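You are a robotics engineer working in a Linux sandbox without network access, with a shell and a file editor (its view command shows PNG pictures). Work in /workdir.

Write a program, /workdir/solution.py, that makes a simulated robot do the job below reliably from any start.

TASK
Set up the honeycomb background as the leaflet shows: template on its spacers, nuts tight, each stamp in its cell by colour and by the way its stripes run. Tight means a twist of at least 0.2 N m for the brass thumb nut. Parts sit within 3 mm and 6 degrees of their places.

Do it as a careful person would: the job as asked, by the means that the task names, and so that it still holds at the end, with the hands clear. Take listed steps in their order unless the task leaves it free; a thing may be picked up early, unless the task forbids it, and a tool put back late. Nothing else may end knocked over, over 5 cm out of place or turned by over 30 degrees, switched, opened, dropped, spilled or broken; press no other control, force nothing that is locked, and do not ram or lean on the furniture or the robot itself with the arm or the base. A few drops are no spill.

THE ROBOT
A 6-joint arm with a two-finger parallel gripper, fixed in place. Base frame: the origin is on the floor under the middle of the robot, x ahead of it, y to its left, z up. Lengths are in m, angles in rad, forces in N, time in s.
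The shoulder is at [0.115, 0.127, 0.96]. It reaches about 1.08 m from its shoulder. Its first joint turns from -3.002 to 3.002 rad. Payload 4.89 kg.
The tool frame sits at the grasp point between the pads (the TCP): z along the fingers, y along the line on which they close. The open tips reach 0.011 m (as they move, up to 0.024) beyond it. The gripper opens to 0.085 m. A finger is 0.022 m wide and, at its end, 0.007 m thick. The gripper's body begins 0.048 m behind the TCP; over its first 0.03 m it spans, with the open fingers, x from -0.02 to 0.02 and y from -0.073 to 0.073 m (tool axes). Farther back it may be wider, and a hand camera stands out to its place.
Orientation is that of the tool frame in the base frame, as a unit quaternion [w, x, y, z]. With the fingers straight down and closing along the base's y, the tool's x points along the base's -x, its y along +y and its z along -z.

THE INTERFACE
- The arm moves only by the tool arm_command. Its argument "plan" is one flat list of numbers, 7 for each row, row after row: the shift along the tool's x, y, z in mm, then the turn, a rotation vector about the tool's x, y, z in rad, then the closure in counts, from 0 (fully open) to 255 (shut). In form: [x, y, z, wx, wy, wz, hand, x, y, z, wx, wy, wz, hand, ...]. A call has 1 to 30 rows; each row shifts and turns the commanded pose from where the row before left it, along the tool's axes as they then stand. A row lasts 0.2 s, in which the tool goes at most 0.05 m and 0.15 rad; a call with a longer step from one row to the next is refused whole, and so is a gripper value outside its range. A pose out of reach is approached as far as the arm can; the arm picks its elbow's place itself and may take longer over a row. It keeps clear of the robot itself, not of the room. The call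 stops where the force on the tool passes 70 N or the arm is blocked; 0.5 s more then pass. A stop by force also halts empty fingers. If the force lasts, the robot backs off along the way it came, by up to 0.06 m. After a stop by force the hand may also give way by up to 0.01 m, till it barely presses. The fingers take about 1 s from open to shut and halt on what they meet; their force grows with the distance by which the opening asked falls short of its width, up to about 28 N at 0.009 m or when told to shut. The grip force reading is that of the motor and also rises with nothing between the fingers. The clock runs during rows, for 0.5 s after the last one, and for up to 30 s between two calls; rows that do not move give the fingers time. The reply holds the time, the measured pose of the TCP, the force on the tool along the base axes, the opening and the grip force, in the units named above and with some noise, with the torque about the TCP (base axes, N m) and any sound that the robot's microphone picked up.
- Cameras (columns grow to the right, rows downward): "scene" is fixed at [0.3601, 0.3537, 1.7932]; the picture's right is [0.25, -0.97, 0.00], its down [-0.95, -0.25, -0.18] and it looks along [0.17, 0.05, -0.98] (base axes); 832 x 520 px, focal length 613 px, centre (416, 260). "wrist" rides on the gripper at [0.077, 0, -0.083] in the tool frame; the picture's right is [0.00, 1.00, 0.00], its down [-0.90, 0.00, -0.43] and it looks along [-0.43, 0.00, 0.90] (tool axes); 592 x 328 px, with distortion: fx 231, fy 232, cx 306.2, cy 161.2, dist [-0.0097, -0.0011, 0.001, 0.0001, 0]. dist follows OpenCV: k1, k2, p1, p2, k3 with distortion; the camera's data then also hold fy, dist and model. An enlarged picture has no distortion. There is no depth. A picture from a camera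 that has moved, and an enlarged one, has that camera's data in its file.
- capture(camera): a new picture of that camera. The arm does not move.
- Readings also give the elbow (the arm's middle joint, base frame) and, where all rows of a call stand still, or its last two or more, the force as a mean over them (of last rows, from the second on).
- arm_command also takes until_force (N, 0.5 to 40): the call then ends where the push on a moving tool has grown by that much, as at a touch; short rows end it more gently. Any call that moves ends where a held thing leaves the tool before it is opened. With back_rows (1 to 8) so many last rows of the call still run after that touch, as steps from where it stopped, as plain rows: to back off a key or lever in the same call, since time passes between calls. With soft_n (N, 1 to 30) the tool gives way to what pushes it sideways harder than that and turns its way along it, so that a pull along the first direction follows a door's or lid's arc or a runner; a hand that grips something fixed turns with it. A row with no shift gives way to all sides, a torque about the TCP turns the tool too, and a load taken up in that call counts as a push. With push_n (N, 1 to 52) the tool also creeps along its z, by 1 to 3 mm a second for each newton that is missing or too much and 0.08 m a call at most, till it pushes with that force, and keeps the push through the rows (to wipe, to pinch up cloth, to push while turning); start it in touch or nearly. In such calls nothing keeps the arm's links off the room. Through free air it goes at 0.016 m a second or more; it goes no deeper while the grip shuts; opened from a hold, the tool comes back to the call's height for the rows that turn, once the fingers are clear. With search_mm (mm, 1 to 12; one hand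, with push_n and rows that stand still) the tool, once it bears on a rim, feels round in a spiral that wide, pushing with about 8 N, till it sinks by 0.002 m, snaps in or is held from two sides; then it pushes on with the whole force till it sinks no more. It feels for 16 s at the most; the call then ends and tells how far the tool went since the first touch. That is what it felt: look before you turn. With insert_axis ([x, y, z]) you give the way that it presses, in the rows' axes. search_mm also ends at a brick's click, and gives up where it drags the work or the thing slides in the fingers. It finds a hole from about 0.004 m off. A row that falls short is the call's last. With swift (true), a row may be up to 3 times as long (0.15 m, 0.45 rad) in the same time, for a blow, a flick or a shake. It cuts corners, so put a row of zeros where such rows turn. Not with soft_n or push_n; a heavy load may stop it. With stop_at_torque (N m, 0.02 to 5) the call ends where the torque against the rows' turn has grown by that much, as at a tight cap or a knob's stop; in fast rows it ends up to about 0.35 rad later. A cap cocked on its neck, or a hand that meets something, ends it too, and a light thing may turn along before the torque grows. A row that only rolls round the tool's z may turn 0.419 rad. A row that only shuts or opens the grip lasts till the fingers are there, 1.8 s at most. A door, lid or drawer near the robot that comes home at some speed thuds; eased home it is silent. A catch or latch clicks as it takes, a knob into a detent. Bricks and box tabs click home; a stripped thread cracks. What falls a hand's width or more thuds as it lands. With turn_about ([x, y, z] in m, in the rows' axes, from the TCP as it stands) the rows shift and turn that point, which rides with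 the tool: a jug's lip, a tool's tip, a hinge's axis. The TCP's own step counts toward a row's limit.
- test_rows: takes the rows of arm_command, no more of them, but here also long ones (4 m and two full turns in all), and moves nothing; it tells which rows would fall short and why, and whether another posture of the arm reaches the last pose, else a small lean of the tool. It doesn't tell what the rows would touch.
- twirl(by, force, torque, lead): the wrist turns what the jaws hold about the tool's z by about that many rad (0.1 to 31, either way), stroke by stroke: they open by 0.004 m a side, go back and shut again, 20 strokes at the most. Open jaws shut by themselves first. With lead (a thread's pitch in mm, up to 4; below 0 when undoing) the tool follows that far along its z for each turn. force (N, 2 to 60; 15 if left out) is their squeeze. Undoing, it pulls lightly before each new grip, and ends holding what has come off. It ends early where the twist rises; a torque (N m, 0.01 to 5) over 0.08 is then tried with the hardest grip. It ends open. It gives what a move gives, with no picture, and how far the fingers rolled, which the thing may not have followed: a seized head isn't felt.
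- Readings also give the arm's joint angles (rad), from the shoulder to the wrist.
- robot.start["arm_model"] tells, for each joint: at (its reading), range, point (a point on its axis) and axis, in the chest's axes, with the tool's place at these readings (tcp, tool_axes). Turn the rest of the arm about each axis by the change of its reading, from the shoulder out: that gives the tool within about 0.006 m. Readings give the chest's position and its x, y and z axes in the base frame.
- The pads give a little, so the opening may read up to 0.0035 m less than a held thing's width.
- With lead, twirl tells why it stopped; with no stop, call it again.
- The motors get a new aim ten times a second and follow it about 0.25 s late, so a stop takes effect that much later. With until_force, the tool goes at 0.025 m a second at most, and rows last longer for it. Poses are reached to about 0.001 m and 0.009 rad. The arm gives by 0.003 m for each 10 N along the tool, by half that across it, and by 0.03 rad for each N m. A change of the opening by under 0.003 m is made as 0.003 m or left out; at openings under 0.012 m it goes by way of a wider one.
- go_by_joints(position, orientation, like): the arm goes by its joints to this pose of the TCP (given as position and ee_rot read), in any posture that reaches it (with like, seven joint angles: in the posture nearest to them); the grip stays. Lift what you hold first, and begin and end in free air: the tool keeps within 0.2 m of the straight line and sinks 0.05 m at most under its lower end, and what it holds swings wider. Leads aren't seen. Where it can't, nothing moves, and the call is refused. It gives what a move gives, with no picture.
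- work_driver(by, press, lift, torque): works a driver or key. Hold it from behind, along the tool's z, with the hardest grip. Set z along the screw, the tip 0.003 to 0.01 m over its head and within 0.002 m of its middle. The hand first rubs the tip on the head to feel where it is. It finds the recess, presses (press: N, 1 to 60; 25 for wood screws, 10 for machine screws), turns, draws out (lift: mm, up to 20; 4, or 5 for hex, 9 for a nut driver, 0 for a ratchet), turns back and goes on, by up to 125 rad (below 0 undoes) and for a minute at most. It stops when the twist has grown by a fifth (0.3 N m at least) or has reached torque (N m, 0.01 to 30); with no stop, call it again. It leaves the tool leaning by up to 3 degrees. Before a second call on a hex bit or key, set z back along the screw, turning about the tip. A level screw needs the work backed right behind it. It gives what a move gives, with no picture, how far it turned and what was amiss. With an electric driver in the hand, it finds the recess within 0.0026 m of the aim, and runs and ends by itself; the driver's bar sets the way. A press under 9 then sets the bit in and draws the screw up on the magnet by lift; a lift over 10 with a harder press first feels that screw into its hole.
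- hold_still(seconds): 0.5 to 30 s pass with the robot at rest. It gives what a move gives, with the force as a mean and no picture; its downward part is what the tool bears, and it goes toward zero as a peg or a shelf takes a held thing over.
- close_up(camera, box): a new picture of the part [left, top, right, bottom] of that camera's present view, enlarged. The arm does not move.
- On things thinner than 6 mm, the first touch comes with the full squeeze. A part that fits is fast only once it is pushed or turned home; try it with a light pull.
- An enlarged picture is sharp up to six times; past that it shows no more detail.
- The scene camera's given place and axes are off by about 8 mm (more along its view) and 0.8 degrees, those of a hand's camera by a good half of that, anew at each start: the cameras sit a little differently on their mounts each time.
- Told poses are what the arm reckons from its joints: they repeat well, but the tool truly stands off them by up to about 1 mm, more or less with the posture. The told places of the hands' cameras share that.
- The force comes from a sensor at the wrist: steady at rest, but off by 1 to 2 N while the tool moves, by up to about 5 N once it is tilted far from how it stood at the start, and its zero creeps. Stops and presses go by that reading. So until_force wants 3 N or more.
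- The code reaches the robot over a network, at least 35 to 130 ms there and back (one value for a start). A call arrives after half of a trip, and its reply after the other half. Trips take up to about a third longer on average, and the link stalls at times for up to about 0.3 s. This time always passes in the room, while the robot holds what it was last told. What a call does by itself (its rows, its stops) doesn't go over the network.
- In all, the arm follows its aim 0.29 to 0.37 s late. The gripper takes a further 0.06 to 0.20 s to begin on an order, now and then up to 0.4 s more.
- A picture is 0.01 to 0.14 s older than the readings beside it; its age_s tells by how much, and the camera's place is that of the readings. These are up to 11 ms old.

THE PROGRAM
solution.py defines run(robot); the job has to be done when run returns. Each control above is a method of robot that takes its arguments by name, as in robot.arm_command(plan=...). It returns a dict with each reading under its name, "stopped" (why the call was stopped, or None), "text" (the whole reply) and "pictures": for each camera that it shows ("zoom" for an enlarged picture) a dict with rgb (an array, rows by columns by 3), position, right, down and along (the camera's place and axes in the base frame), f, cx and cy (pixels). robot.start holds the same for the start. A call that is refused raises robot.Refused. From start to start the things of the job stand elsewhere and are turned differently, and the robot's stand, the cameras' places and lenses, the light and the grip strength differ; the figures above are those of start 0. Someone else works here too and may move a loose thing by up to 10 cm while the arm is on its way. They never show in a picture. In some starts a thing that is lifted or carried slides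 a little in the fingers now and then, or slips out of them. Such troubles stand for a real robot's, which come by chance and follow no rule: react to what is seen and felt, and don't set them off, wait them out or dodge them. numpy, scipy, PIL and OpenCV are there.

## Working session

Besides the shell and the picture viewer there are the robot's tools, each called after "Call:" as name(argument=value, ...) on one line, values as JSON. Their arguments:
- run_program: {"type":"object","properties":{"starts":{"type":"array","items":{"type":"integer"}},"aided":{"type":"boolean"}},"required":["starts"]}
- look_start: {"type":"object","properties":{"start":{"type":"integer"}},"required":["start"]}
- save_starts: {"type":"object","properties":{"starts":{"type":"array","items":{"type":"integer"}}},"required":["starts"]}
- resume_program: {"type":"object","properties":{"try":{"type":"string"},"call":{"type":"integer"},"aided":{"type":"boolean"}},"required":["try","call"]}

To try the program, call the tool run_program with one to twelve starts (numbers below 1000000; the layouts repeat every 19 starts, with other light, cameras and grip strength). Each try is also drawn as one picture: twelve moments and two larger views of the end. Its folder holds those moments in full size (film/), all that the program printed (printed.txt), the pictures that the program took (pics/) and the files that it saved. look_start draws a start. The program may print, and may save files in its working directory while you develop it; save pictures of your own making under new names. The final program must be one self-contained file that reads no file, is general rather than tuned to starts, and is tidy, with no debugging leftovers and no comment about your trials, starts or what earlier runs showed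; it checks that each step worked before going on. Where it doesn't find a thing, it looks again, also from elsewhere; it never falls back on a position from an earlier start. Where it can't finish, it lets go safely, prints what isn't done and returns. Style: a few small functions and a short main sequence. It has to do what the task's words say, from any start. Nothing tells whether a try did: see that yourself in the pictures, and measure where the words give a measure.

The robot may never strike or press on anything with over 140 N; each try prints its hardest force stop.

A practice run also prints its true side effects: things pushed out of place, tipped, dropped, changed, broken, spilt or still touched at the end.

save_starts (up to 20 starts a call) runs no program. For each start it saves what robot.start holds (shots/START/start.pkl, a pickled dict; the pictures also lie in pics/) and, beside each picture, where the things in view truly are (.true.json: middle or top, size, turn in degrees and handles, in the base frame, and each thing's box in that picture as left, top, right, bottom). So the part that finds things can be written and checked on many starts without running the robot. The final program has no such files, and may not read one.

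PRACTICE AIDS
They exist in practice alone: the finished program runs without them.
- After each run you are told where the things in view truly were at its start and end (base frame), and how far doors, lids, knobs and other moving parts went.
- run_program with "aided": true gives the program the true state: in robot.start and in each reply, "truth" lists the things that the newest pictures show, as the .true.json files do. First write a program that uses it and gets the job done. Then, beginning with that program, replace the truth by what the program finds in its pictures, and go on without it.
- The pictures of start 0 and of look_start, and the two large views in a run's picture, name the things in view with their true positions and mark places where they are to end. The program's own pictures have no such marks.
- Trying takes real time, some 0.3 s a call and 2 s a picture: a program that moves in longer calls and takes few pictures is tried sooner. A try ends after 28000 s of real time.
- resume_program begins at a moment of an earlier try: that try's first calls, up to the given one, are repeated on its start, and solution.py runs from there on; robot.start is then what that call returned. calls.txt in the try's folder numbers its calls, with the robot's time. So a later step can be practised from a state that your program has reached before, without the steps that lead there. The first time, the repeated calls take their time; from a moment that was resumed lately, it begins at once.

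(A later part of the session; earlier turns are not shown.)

View /tmp/m0.png

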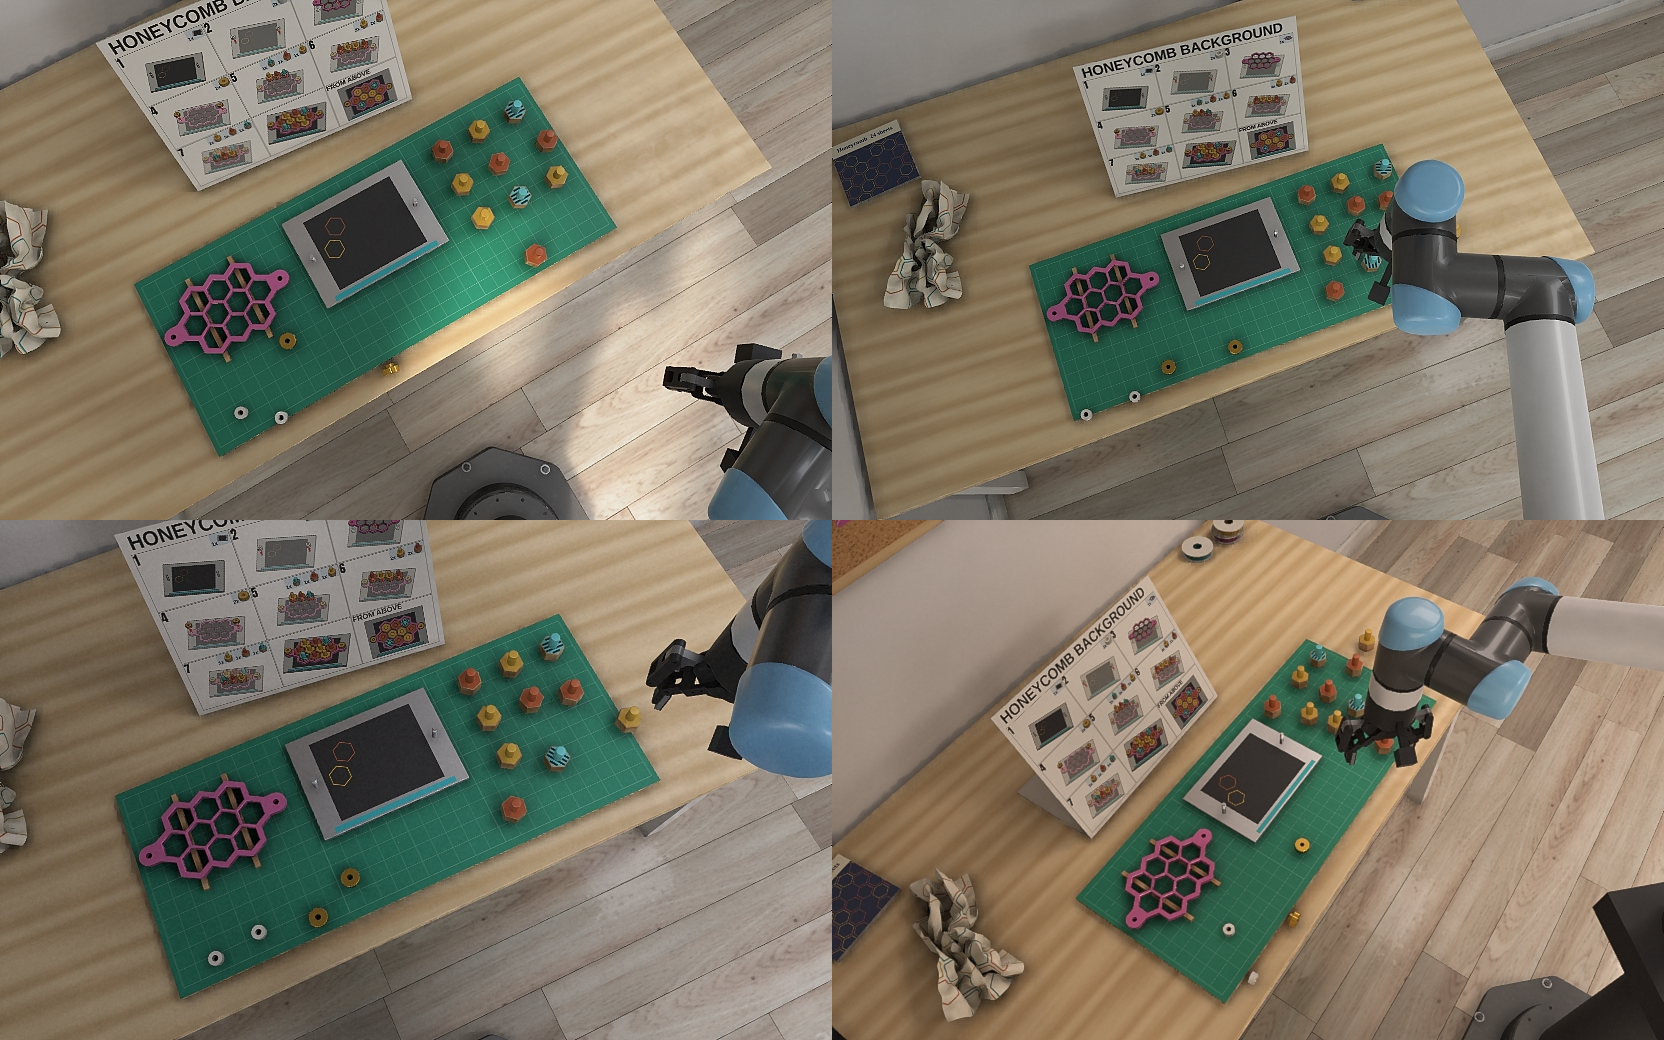

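View /tmp/m1.png

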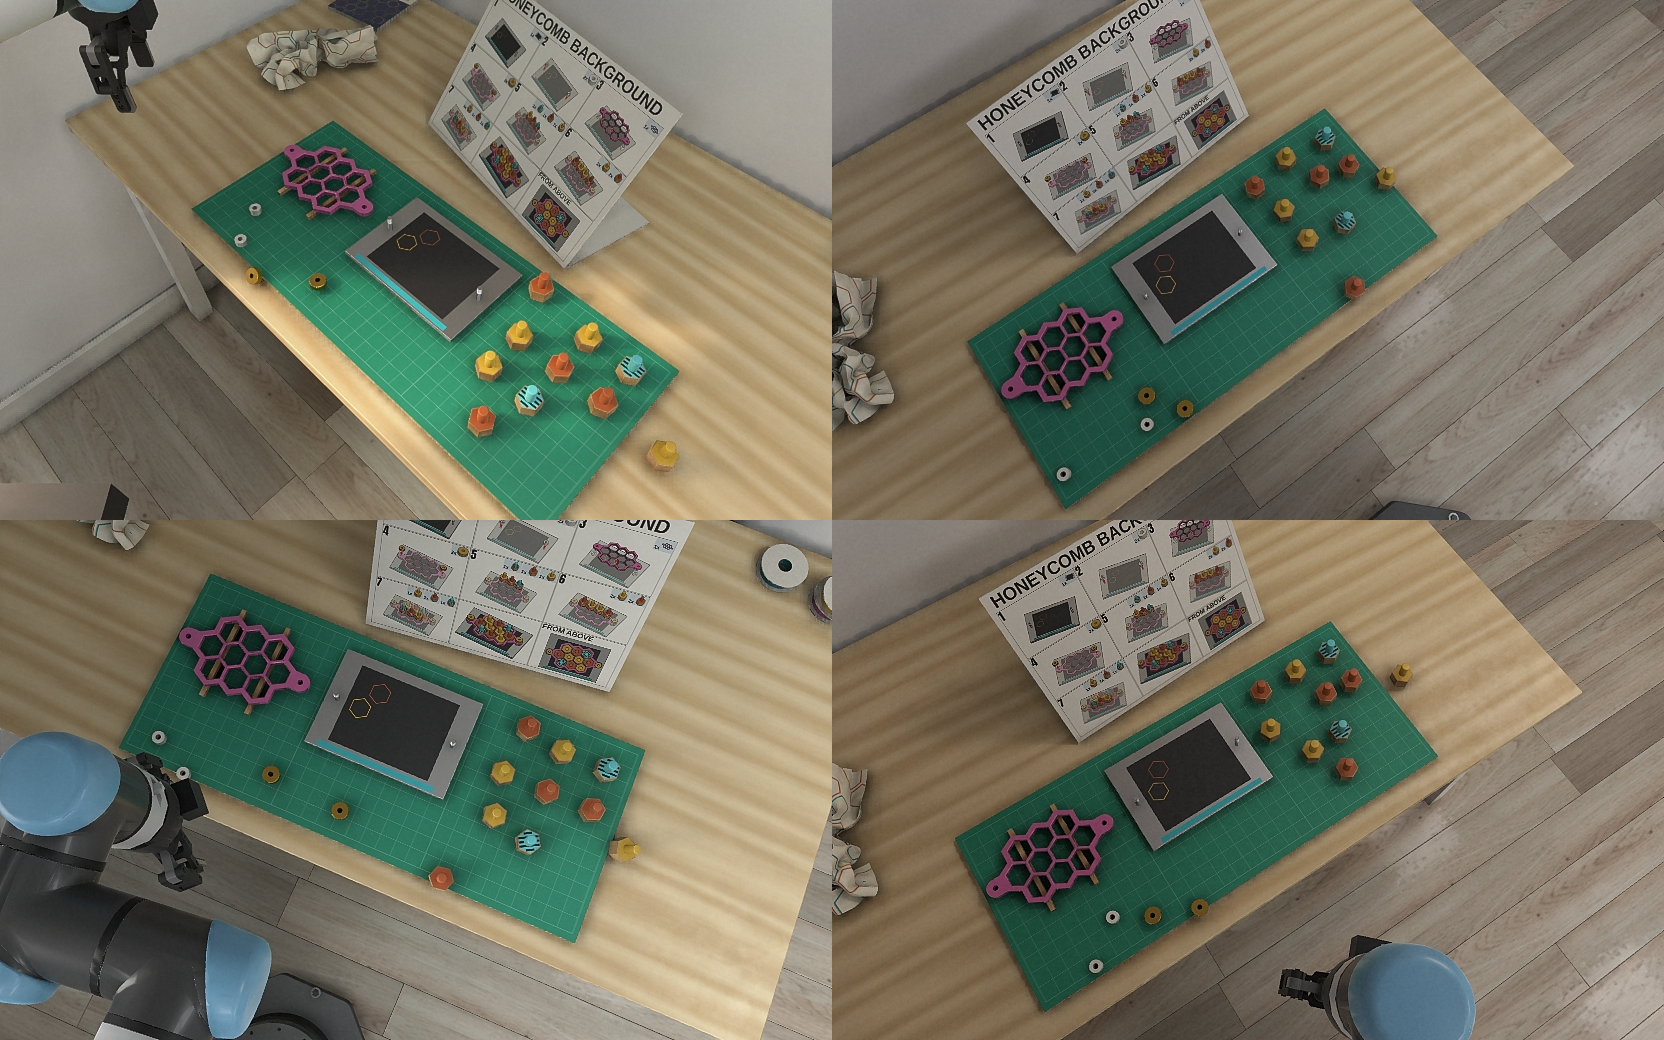

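View /tmp/m2.png

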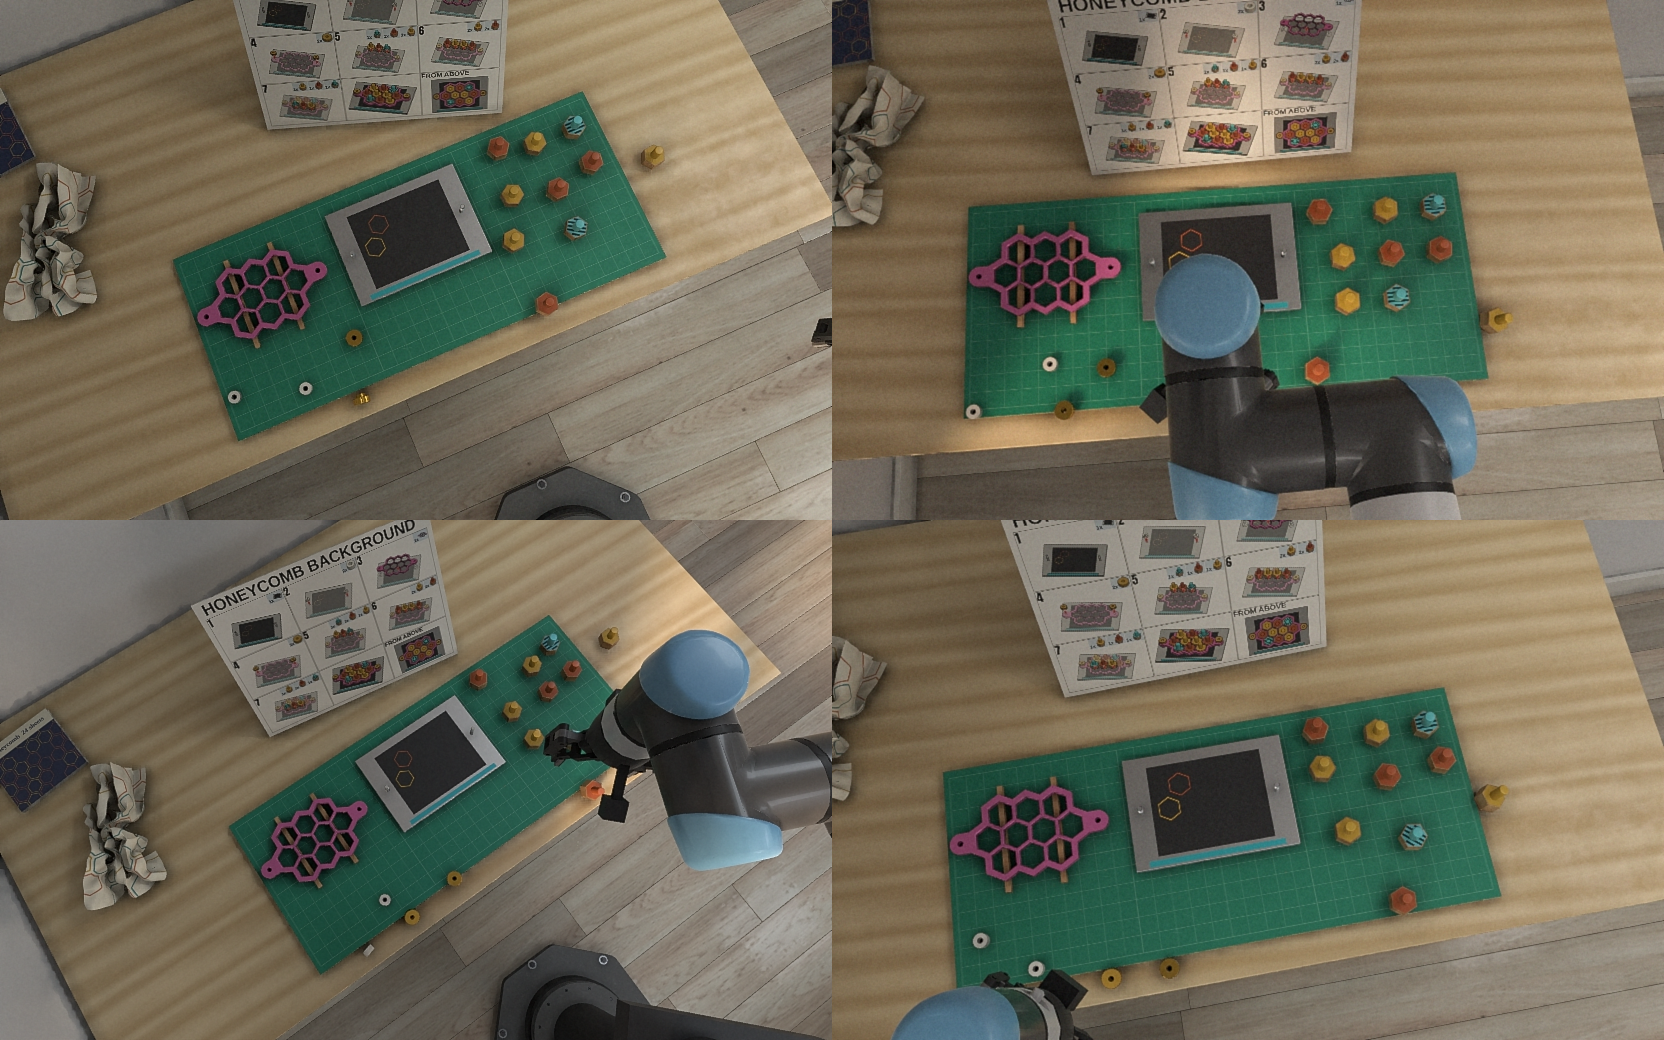

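View /tmp/m3.png

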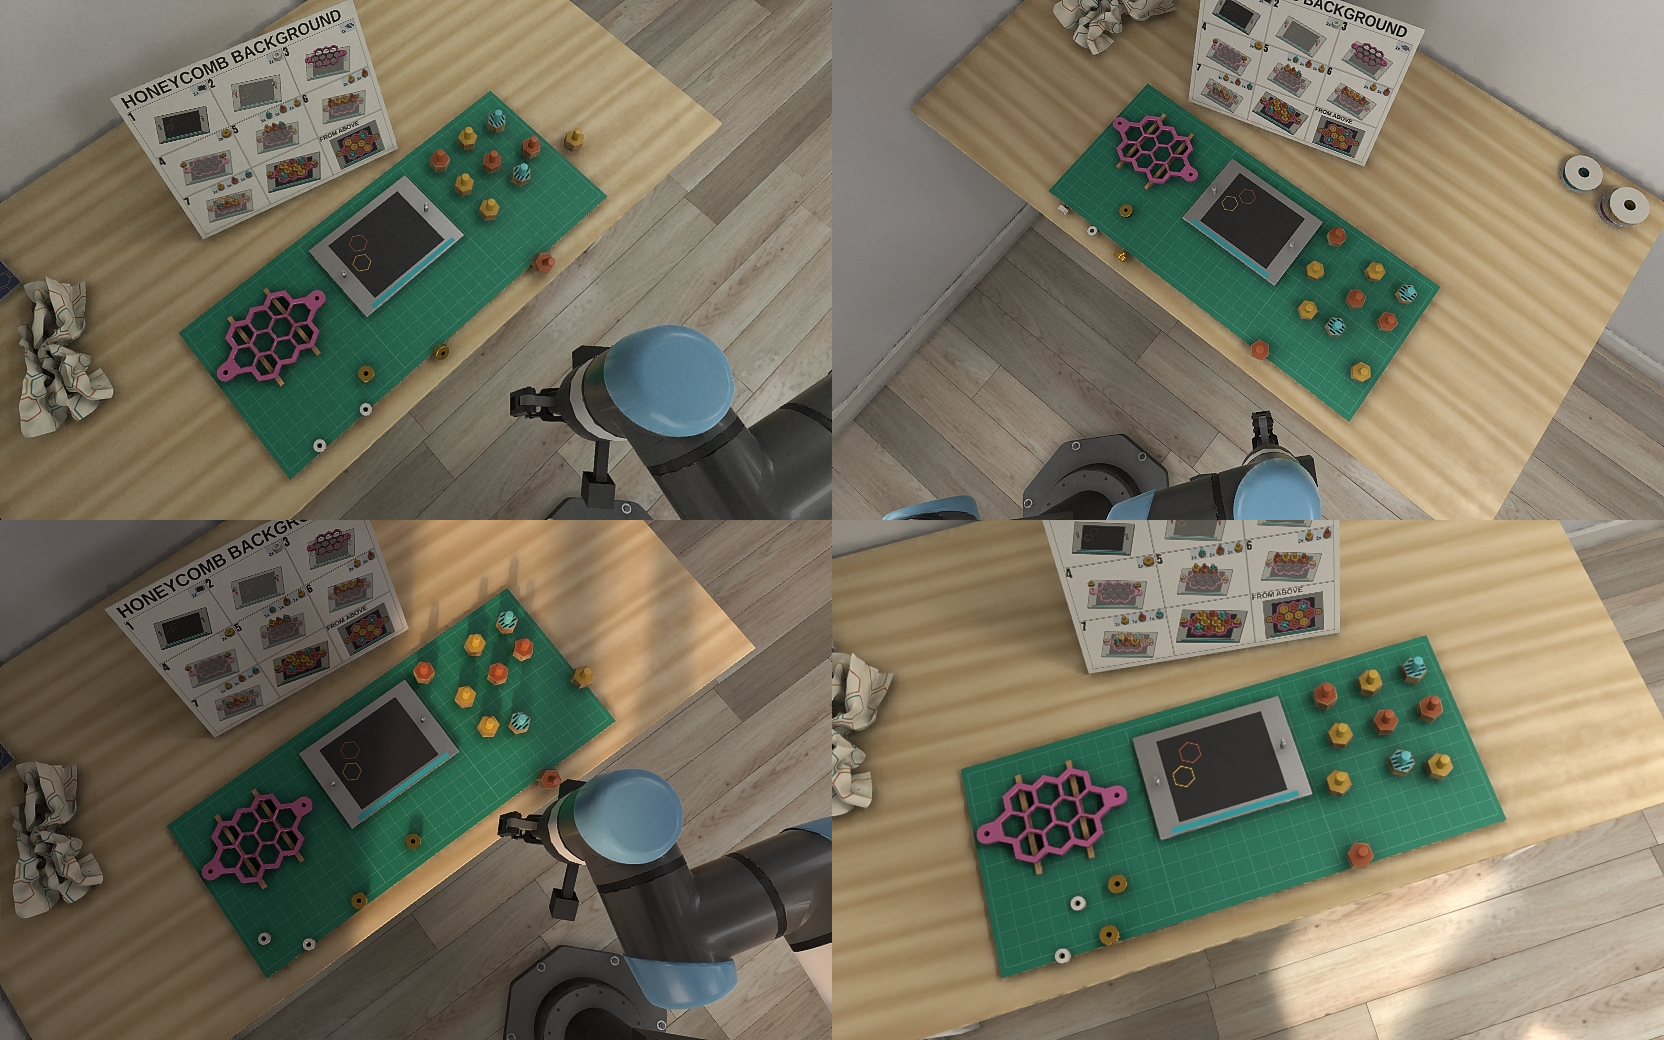

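```bash
cd /workdir; cat > solution.py <<'EOF'
import numpy as np, pickle
from PIL import Image
def run(robot):
    print([a for a in dir(robot) if not a.startswith('_')])
    s=robot.start
    print(s.keys())
    print(s.get('truth'))
    for box in ([95,0,415,200],[330,60,410,125],[270,150,460,310],[150,245,300,370],[420,90,600,270],[365,350,415,390],[265,322,315,362],[220,395,300,435]):
        r=robot.close_up(camera='scene',box=box)
        print(r['text']); print({k:{a:(b.shape if a=='rgb' else b) for a,b in v.items()} for k,v in r['pictures'].items()})
    r=robot.arm_command(plan=[0,0,-10,0,0,0,0])
    print(r['text'], r['pictures'].keys())
    r=robot.arm_command(plan=[0,0,0,0,0,0,0])
    print(r['text'], r['pictures'].keys())
    r=robot.test_rows(plan=[0,300,0,0,0,0,0, 0,0,0,0,0,3,0, 900,0,0,0,0,0,0])
    print(r)
EOF
```

```text
(no output)
```

Call:
run_program(starts=[0], aided=true)

```text
start 0: the program ran to its end; ended at 3 s after 11 calls; force stops 0; side effects: none; picture: runs/003_start0/film.png
truly, at the start (base frame, m): honeycomb template middle [0.382, 0.686, 0.761], turned -45.0 degrees; white spacer middle [0.223, 0.612, 0.754], turned 73.0 degrees; white spacer middle [0.233, 0.545, 0.754], turned 137.0 degrees; gold hexagon stamp middle [0.697, 0.357, 0.774], turned -40.0 degrees; copper hexagon stamp middle [0.746, 0.407, 0.774], turned -54.0 degrees; striped hexagon stamp middle [0.7, 0.255, 0.774], turned -45.0 degrees; copper hexagon stamp middle [0.75, 0.304, 0.774], turned -33.0 degrees; gold hexagon stamp middle [0.799, 0.354, 0.774], turned -49.0 degrees; gold hexagon stamp middle [0.753, 0.202, 0.774], turned -40.0 degrees; copper hexagon stamp middle [0.814, 0.233, 0.774], turned -39.0 degrees; striped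 hexagon stamp middle [0.852, 0.301, 0.774], turned -45.0 degrees; copper hexagon stamp middle [0.606, 0.204, 0.774], turned 53.0 degrees; gold hexagon stamp middle [0.647, 0.308, 0.774], turned -49.0 degrees; brass thumb nut middle [0.355, 0.571, 0.757], turned 96.0 degrees; brass thumb nut middle [0.355, 0.393, 0.753], turned 126.0 degrees
truly, at the end (base frame, m): honeycomb template middle [0.382, 0.686, 0.761], turned -45.0 degrees; white spacer middle [0.223, 0.612, 0.754], turned 73.0 degrees; white spacer middle [0.233, 0.545, 0.754], turned 137.0 degrees; gold hexagon stamp middle [0.697, 0.357, 0.774], turned -40.0 degrees; copper hexagon stamp middle [0.746, 0.407, 0.774], turned -54.0 degrees; striped hexagon stamp middle [0.7, 0.255, 0.774], turned -45.0 degrees; copper hexagon stamp middle [0.75, 0.304, 0.774], turned -33.0 degrees; gold hexagon stamp middle [0.799, 0.354, 0.774], turned -49.0 degrees; gold hexagon stamp middle [0.753, 0.202, 0.774], turned -40.0 degrees; copper hexagon stamp middle [0.814, 0.233, 0.774], turned -39.0 degrees; striped hexagon stamp middle [0.852, 0.301, 0.774], turned -45.0 degrees; copper hexagon stamp middle [0.606, 0.204, 0.774], turned 53.0 degrees; gold hexagon stamp middle [0.647, 0.308, 0.774], turned -49.0 degrees; brass thumb nut middle [0.355, 0.571, 0.757], turned 96.0 degrees; brass thumb nut middle [0.355, 0.393, 0.753], turned 126.0 degrees
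m and 0.297 rad; no clear posture reaches the last pose from here)', 'would fall short': 'row 2, 3 (row 2: joint 6 at its end (1 is at the shoulder); short by 0.001 m and 0.297 rad; no clear posture reaches the last pose from here)', 'truth': [{'name': 'honeycomb template', 'centre': [0.382, 0.686, 0.761], 'size': [0.23, 0.129, 0.008], 'yaw': -45.0, 'tilt': 0, 'foot_top_z': [0.757, 0.765]}, {'name': 'white spacer', 'centre': [0.223, 0.612, 0.754], 'size': [0.02, 0.02, 0.01], 'yaw': 73.0, 'tilt': 0, 'foot_top_z': [0.749, 0.759]}, {'name': 'white spacer', 'centre': [0.233, 0.545, 0.754], 'size': [0.02, 0.02, 0.01], 'yaw': 137.0, 'tilt': 0, 'foot_top_z': [0.749, 0.759]}, {'name': 'gold hexagon stamp', 'centre': [0.697, 0.357, 0.774], 'size': [0.034, 0.039, 0.05], 'yaw': -40.0, 'tilt': 0, 'foot_top_z': [0.749, 0.799]}, {'name': 'copper hexagon stamp', 'centre': [0.746, 0.407, 0.774], 'size': [0.034, 0.039, 0.05], 'yaw': -54.0, 'tilt': 0, 'foot_top_z': [0.749, 0.799]}, {'name': 'striped hexagon stamp', 'centre': [0.7, 0.255, 0.774], 'size': [0.034, 0.039, 0.05], 'yaw': -45.0, 'tilt': 0, 'foot_top_z': [0.749, 0.799]}, {'name': 'copper hexagon stamp', 'centre': [0.75, 0.304, 0.774], 'size': [0.034, 0.039, 0.05], 'yaw': -33.0, 'tilt': 0, 'foot_top_z': [0.749, 0.799]}, {'name': 'gold hexagon stamp', 'centre': [0.799, 0.354, 0.774], 'size': [0.034, 0.039, 0.05], 'yaw': -49.0, 'tilt': 0, 'foot_top_z': [0.749, 0.799]}, {'name': 'gold hexagon stamp', 'centre': [0.753, 0.202, 0.774], 'size': [0.034, 0.039, 0.05], 'yaw': -40.0, 'tilt': 0, 'foot_top_z': [0.749, 0.799]}, {'name': 'copper hexagon stamp', 'centre': [0.814, 0.233, 0.774], 'size': [0.034, 0.039, 0.05], 'yaw': -39.0, 'tilt': 0, 'foot_top_z': [0.749, 0.799]}, {'name': 'striped hexagon stamp', 'centre': [0.852, 0.301, 0.774], 'size':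 [0.034, 0.039, 0.05], 'yaw': -45.0, 'tilt': 0, 'foot_top_z': [0.749, 0.799]}, {'name': 'copper hexagon stamp', 'centre': [0.606, 0.204, 0.774], 'size': [0.034, 0.039, 0.05], 'yaw': 53.0, 'tilt': 0, 'foot_top_z': [0.749, 0.799]}, {'name': 'gold hexagon stamp', 'centre': [0.647, 0.308, 0.774], 'size': [0.034, 0.039, 0.05], 'yaw': -49.0, 'tilt': 0, 'foot_top_z': [0.749, 0.799]}, {'name': 'brass thumb nut', 'centre': [0.355, 0.571, 0.757], 'size': [0.027, 0.026, 0.016], 'yaw': 96.0, 'tilt': 0, 'foot_top_z': [0.749, 0.765]}, {'name': 'brass thumb nut', 'centre': [0.355, 0.393, 0.753], 'size': [0.027, 0.026, 0.016], 'yaw': 126.0, 'tilt': 90, 'foot_top_z': [0.734, 0.772]}], 'pictures': {}}
```

```bash
cd /workdir; ls runs/003_start0 runs/003_start0/pics; cat runs/003_start0/calls.txt; cut -c1-420 runs/003_start0/printed.txt | grep -v '^truth' | sed -n '1,20p;95,200p'
```

```text
runs/003_start0:
calls.txt
film
film.png
pics
printed.txt
solution.py

runs/003_start0/pics:
000_scene.json
000_scene.png
000_wrist.json
000_wrist.png
001_zoom.json
001_zoom.png
002_zoom.json
002_zoom.png
003_zoom.json
003_zoom.png
004_zoom.json
004_zoom.png
005_zoom.json
005_zoom.png
006_zoom.json
006_zoom.png
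007_zoom.json
007_zoom.png
008_zoom.json
008_zoom.png
1 0.1 s close_up
2 0.2 s close_up
3 0.2 s close_up
4 0.3 s close_up
5 0.4 s close_up
6 0.5 s close_up
7 0.6 s close_up
8 0.7 s close_up
9 1.6 s arm_command
10 2.5 s arm_command
11 2.6 s test_rows
['Refused', 'start']
dict_keys(['stopped', 'text', 'clock', 'position', 'ee_rot', 'contact_force', 'wrist_torque', 'grip_width', 'finger_force', 'joint angles', 'elbow', 'chest position', 'chest axes', 'truth', 'pictures', 'arm_model'])
[{'name': 'honeycomb template', 'centre': [0.382, 0.686, 0.761], 'size': [0.23, 0.129, 0.008], 'yaw': -45.0, 'tilt': 0, 'foot_top_z': [0.757, 0.765]}, {'name': 'white spacer', 'centre': [0.223, 0.612, 0.754], 'size': [0.02, 0.02, 0.01], 'yaw': 73.0, 'tilt': 0, 'foot_top_z': [0.749, 0.759]}, {'name': 'white spacer', 'centre': [0.233, 0.545, 0.754], 'size': [0.02, 0.02, 0.01], 'yaw': 137.0, 'tilt': 0, 'foot_top_z': [0.
2.60 times; it has an f, cx and cy of its own
{'zoom': {'position': array([0.3601, 0.3537, 1.7932]), 'right': array([ 0.2538, -0.9672,  0.    ]), 'down': array([-0.9513, -0.2496, -0.1809]), 'along': array([ 0.175 ,  0.0459, -0.9835]), 'f': 1594.0, 'cx': 834.6, 'cy': 676.0, 'age_s': 0.117, 'rgb': (520, 832, 3)}}
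8.00 times; it has an f, cx and cy of its own
{'zoom': {'position': array([0.3601, 0.3537, 1.7932]), 'right': array([ 0.2538, -0.9672,  0.    ]), 'down': array([-0.9513, -0.2496, -0.1809]), 'along': array([ 0.175 ,  0.0459, -0.9835]), 'f': 4904.7, 'cx': 784.0, 'cy': 1600.0, 'age_s': 0.094, 'rgb': (520, 832, 3)}}
3.25 times; it has an f, cx and cy of its own
{'zoom': {'position': array([0.3601, 0.3537, 1.7932]), 'right': array([ 0.2538, -0.9672,  0.    ]), 'down': array([-0.9513, -0.2496, -0.1809]), 'along': array([ 0.175 ,  0.0459, -0.9835]), 'f': 1992.5, 'cx': 581.8, 'cy': 357.5, 'age_s': 0.107, 'rgb': (520, 832, 3)}}
4.16 times; it has an f, cx and cy of its own
{'zoom': {'position': array([0.3601, 0.3537, 1.7932]), 'right': array([ 0.2538, -0.9672,  0.    ]), 'down': array([-0.9513, -0.2496, -0.1809]), 'along': array([ 0.175 ,  0.0459, -0.9835]), 'f': 2550.4, 'cx': 1210.6, 'cy': 62.4, 'age_s': 0.097, 'rgb': (520, 832, 3)}}
2.89 times; it has an f, cx and cy of its own
{'zoom': {'position': array([0.3601, 0.3537, 1.7932]), 'right': array([ 0.2538, -0.9672,  0.    ]), 'down': array([-0.9513, -0.2496, -0.1809]), 'along': array([ 0.175 ,  0.0459, -0.9835]), 'f': 1771.1, 'cx': 144.4, 'cy': 491.1, 'age_s': 0.097, 'rgb': (520, 832, 3)}}
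13.00 times; it has an f, cx and cy of its own
{'zoom': {'position': array([0.3601, 0.3537, 1.7932]), 'right': array([ 0.2538, -0.9672,  0.    ]), 'down': array([-0.9513, -0.2496, -0.1809]), 'along': array([ 0.175 ,  0.0459, -0.9835]), 'f': 7970.1, 'cx': 754.0, 'cy': -1170.0, 'age_s': 0.12, 'rgb': (520, 832, 3)}}
13.00 times; it has an f, cx and cy of its own
{'zoom': {'position': array([0.3601, 0.3537, 1.7932]), 'right': array([ 0.2538, -0.9672,  0.    ]), 'down': array([-0.9513, -0.2496, -0.1809]), 'along': array([ 0.175 ,  0.0459, -0.9835]), 'f': 7970.1, 'cx': 2054.0, 'cy': -806.0, 'age_s': 0.1, 'rgb': (520, 832, 3)}}
10.40 times; it has an f, cx and cy of its own
{'zoom': {'position': array([0.3601, 0.3537, 1.7932]), 'right': array([ 0.2538, -0.9672,  0.    ]), 'down': array([-0.9513, -0.2496, -0.1809]), 'along': array([ 0.175 ,  0.0459, -0.9835]), 'f': 6376.1, 'cx': 2038.4, 'cy': -1352.0, 'age_s': 0.1, 'rgb': (520, 832, 3)}}
clock: 1.6
```

```bash
cd /workdir; cut -c1-300 runs/003_start0/printed.txt | tail -32; python3 -c "
from PIL import Image
for k in range(2):
    im=Image.new('RGB',(1664,1040))
    for i in range(4):
        s=k*4+i+1
        im.paste(Image.open(f'/workdir/runs/003_start0/pics/00{s}_zoom.png'),(832*(i%2),520*(i//2)))
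    im.save(f'/tmp/m{k}.png')
"
```

```text
13.00 times; it has an f, cx and cy of its own
{'zoom': {'position': array([0.3601, 0.3537, 1.7932]), 'right': array([ 0.2538, -0.9672,  0.    ]), 'down': array([-0.9513, -0.2496, -0.1809]), 'along': array([ 0.175 ,  0.0459, -0.9835]), 'f': 7970.1, 'cx': 754.0, 'cy': -1170.0, 'age_s': 0.12, 'rgb': (520, 832, 3)}}
13.00 times; it has an f, cx and cy of its own
{'zoom': {'position': array([0.3601, 0.3537, 1.7932]), 'right': array([ 0.2538, -0.9672,  0.    ]), 'down': array([-0.9513, -0.2496, -0.1809]), 'along': array([ 0.175 ,  0.0459, -0.9835]), 'f': 7970.1, 'cx': 2054.0, 'cy': -806.0, 'age_s': 0.1, 'rgb': (520, 832, 3)}}
10.40 times; it has an f, cx and cy of its own
{'zoom': {'position': array([0.3601, 0.3537, 1.7932]), 'right': array([ 0.2538, -0.9672,  0.    ]), 'down': array([-0.9513, -0.2496, -0.1809]), 'along': array([ 0.175 ,  0.0459, -0.9835]), 'f': 6376.1, 'cx': 2038.4, 'cy': -1352.0, 'age_s': 0.1, 'rgb': (520, 832, 3)}}
clock: 1.6
position: [0.436, -0.0176, 1.005]
ee_rot: [0.001, 0.002, 1.0, 0.0]
contact_force: [0.3, -0.6, 0.0]
wrist_torque: [0.09, 0.03, -0.01]
grip_width: 0.0852
finger_force: 0.0
joint angles: [-0.412, -0.29, 0.0, 2.173, 1.885, 1.569, -0.408]
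elbow: [-0.0491, 0.0549, 1.3669]
joints allow a turn about the tool's z of: [3.316, -2.618]
chest position: [-0.0001, 0.0001, 0.96]
chest axes: [[1.0, 0.0, 0.0], [0.0, 1.0, 0.0], [0.0, 0.0, 1.0]] dict_keys([])
clock: 2.5
position: [0.436, -0.0176, 1.0048]
ee_rot: [0.001, 0.002, 1.0, 0.001]
contact_force: [0.3, -0.6, 0.3]
mean force: [0.37, -0.44, 0.02]
wrist_torque: [0.1, 0.04, -0.01]
grip_width: 0.0852
finger_force: 0.1
joint angles: [-0.412, -0.29, 0.0, 2.173, 1.883, 1.569, -0.408]
elbow: [-0.0491, 0.0549, 1.3669]
joints allow a turn about the tool's z of: [3.316, -2.618]
chest position: [-0.0001, 0.0001, 0.96]
chest axes: [[1.0, 0.0, 0.0], [0.0, 1.0, 0.0], [0.0, 0.0, 1.0]] dict_keys([])
{'stopped': None, 'text': 'would fall short: row 2, 3 (row 2: joint 6 at its end (1 is at the shoulder); short by 0.001 m and 0.297 rad; no clear posture reaches the last pose from here)', 'would fall short': 'row 2, 3 (row 2: joint 6 at its end (1 is at the shoulder); short by 0.001 m and 0.297 rad
```

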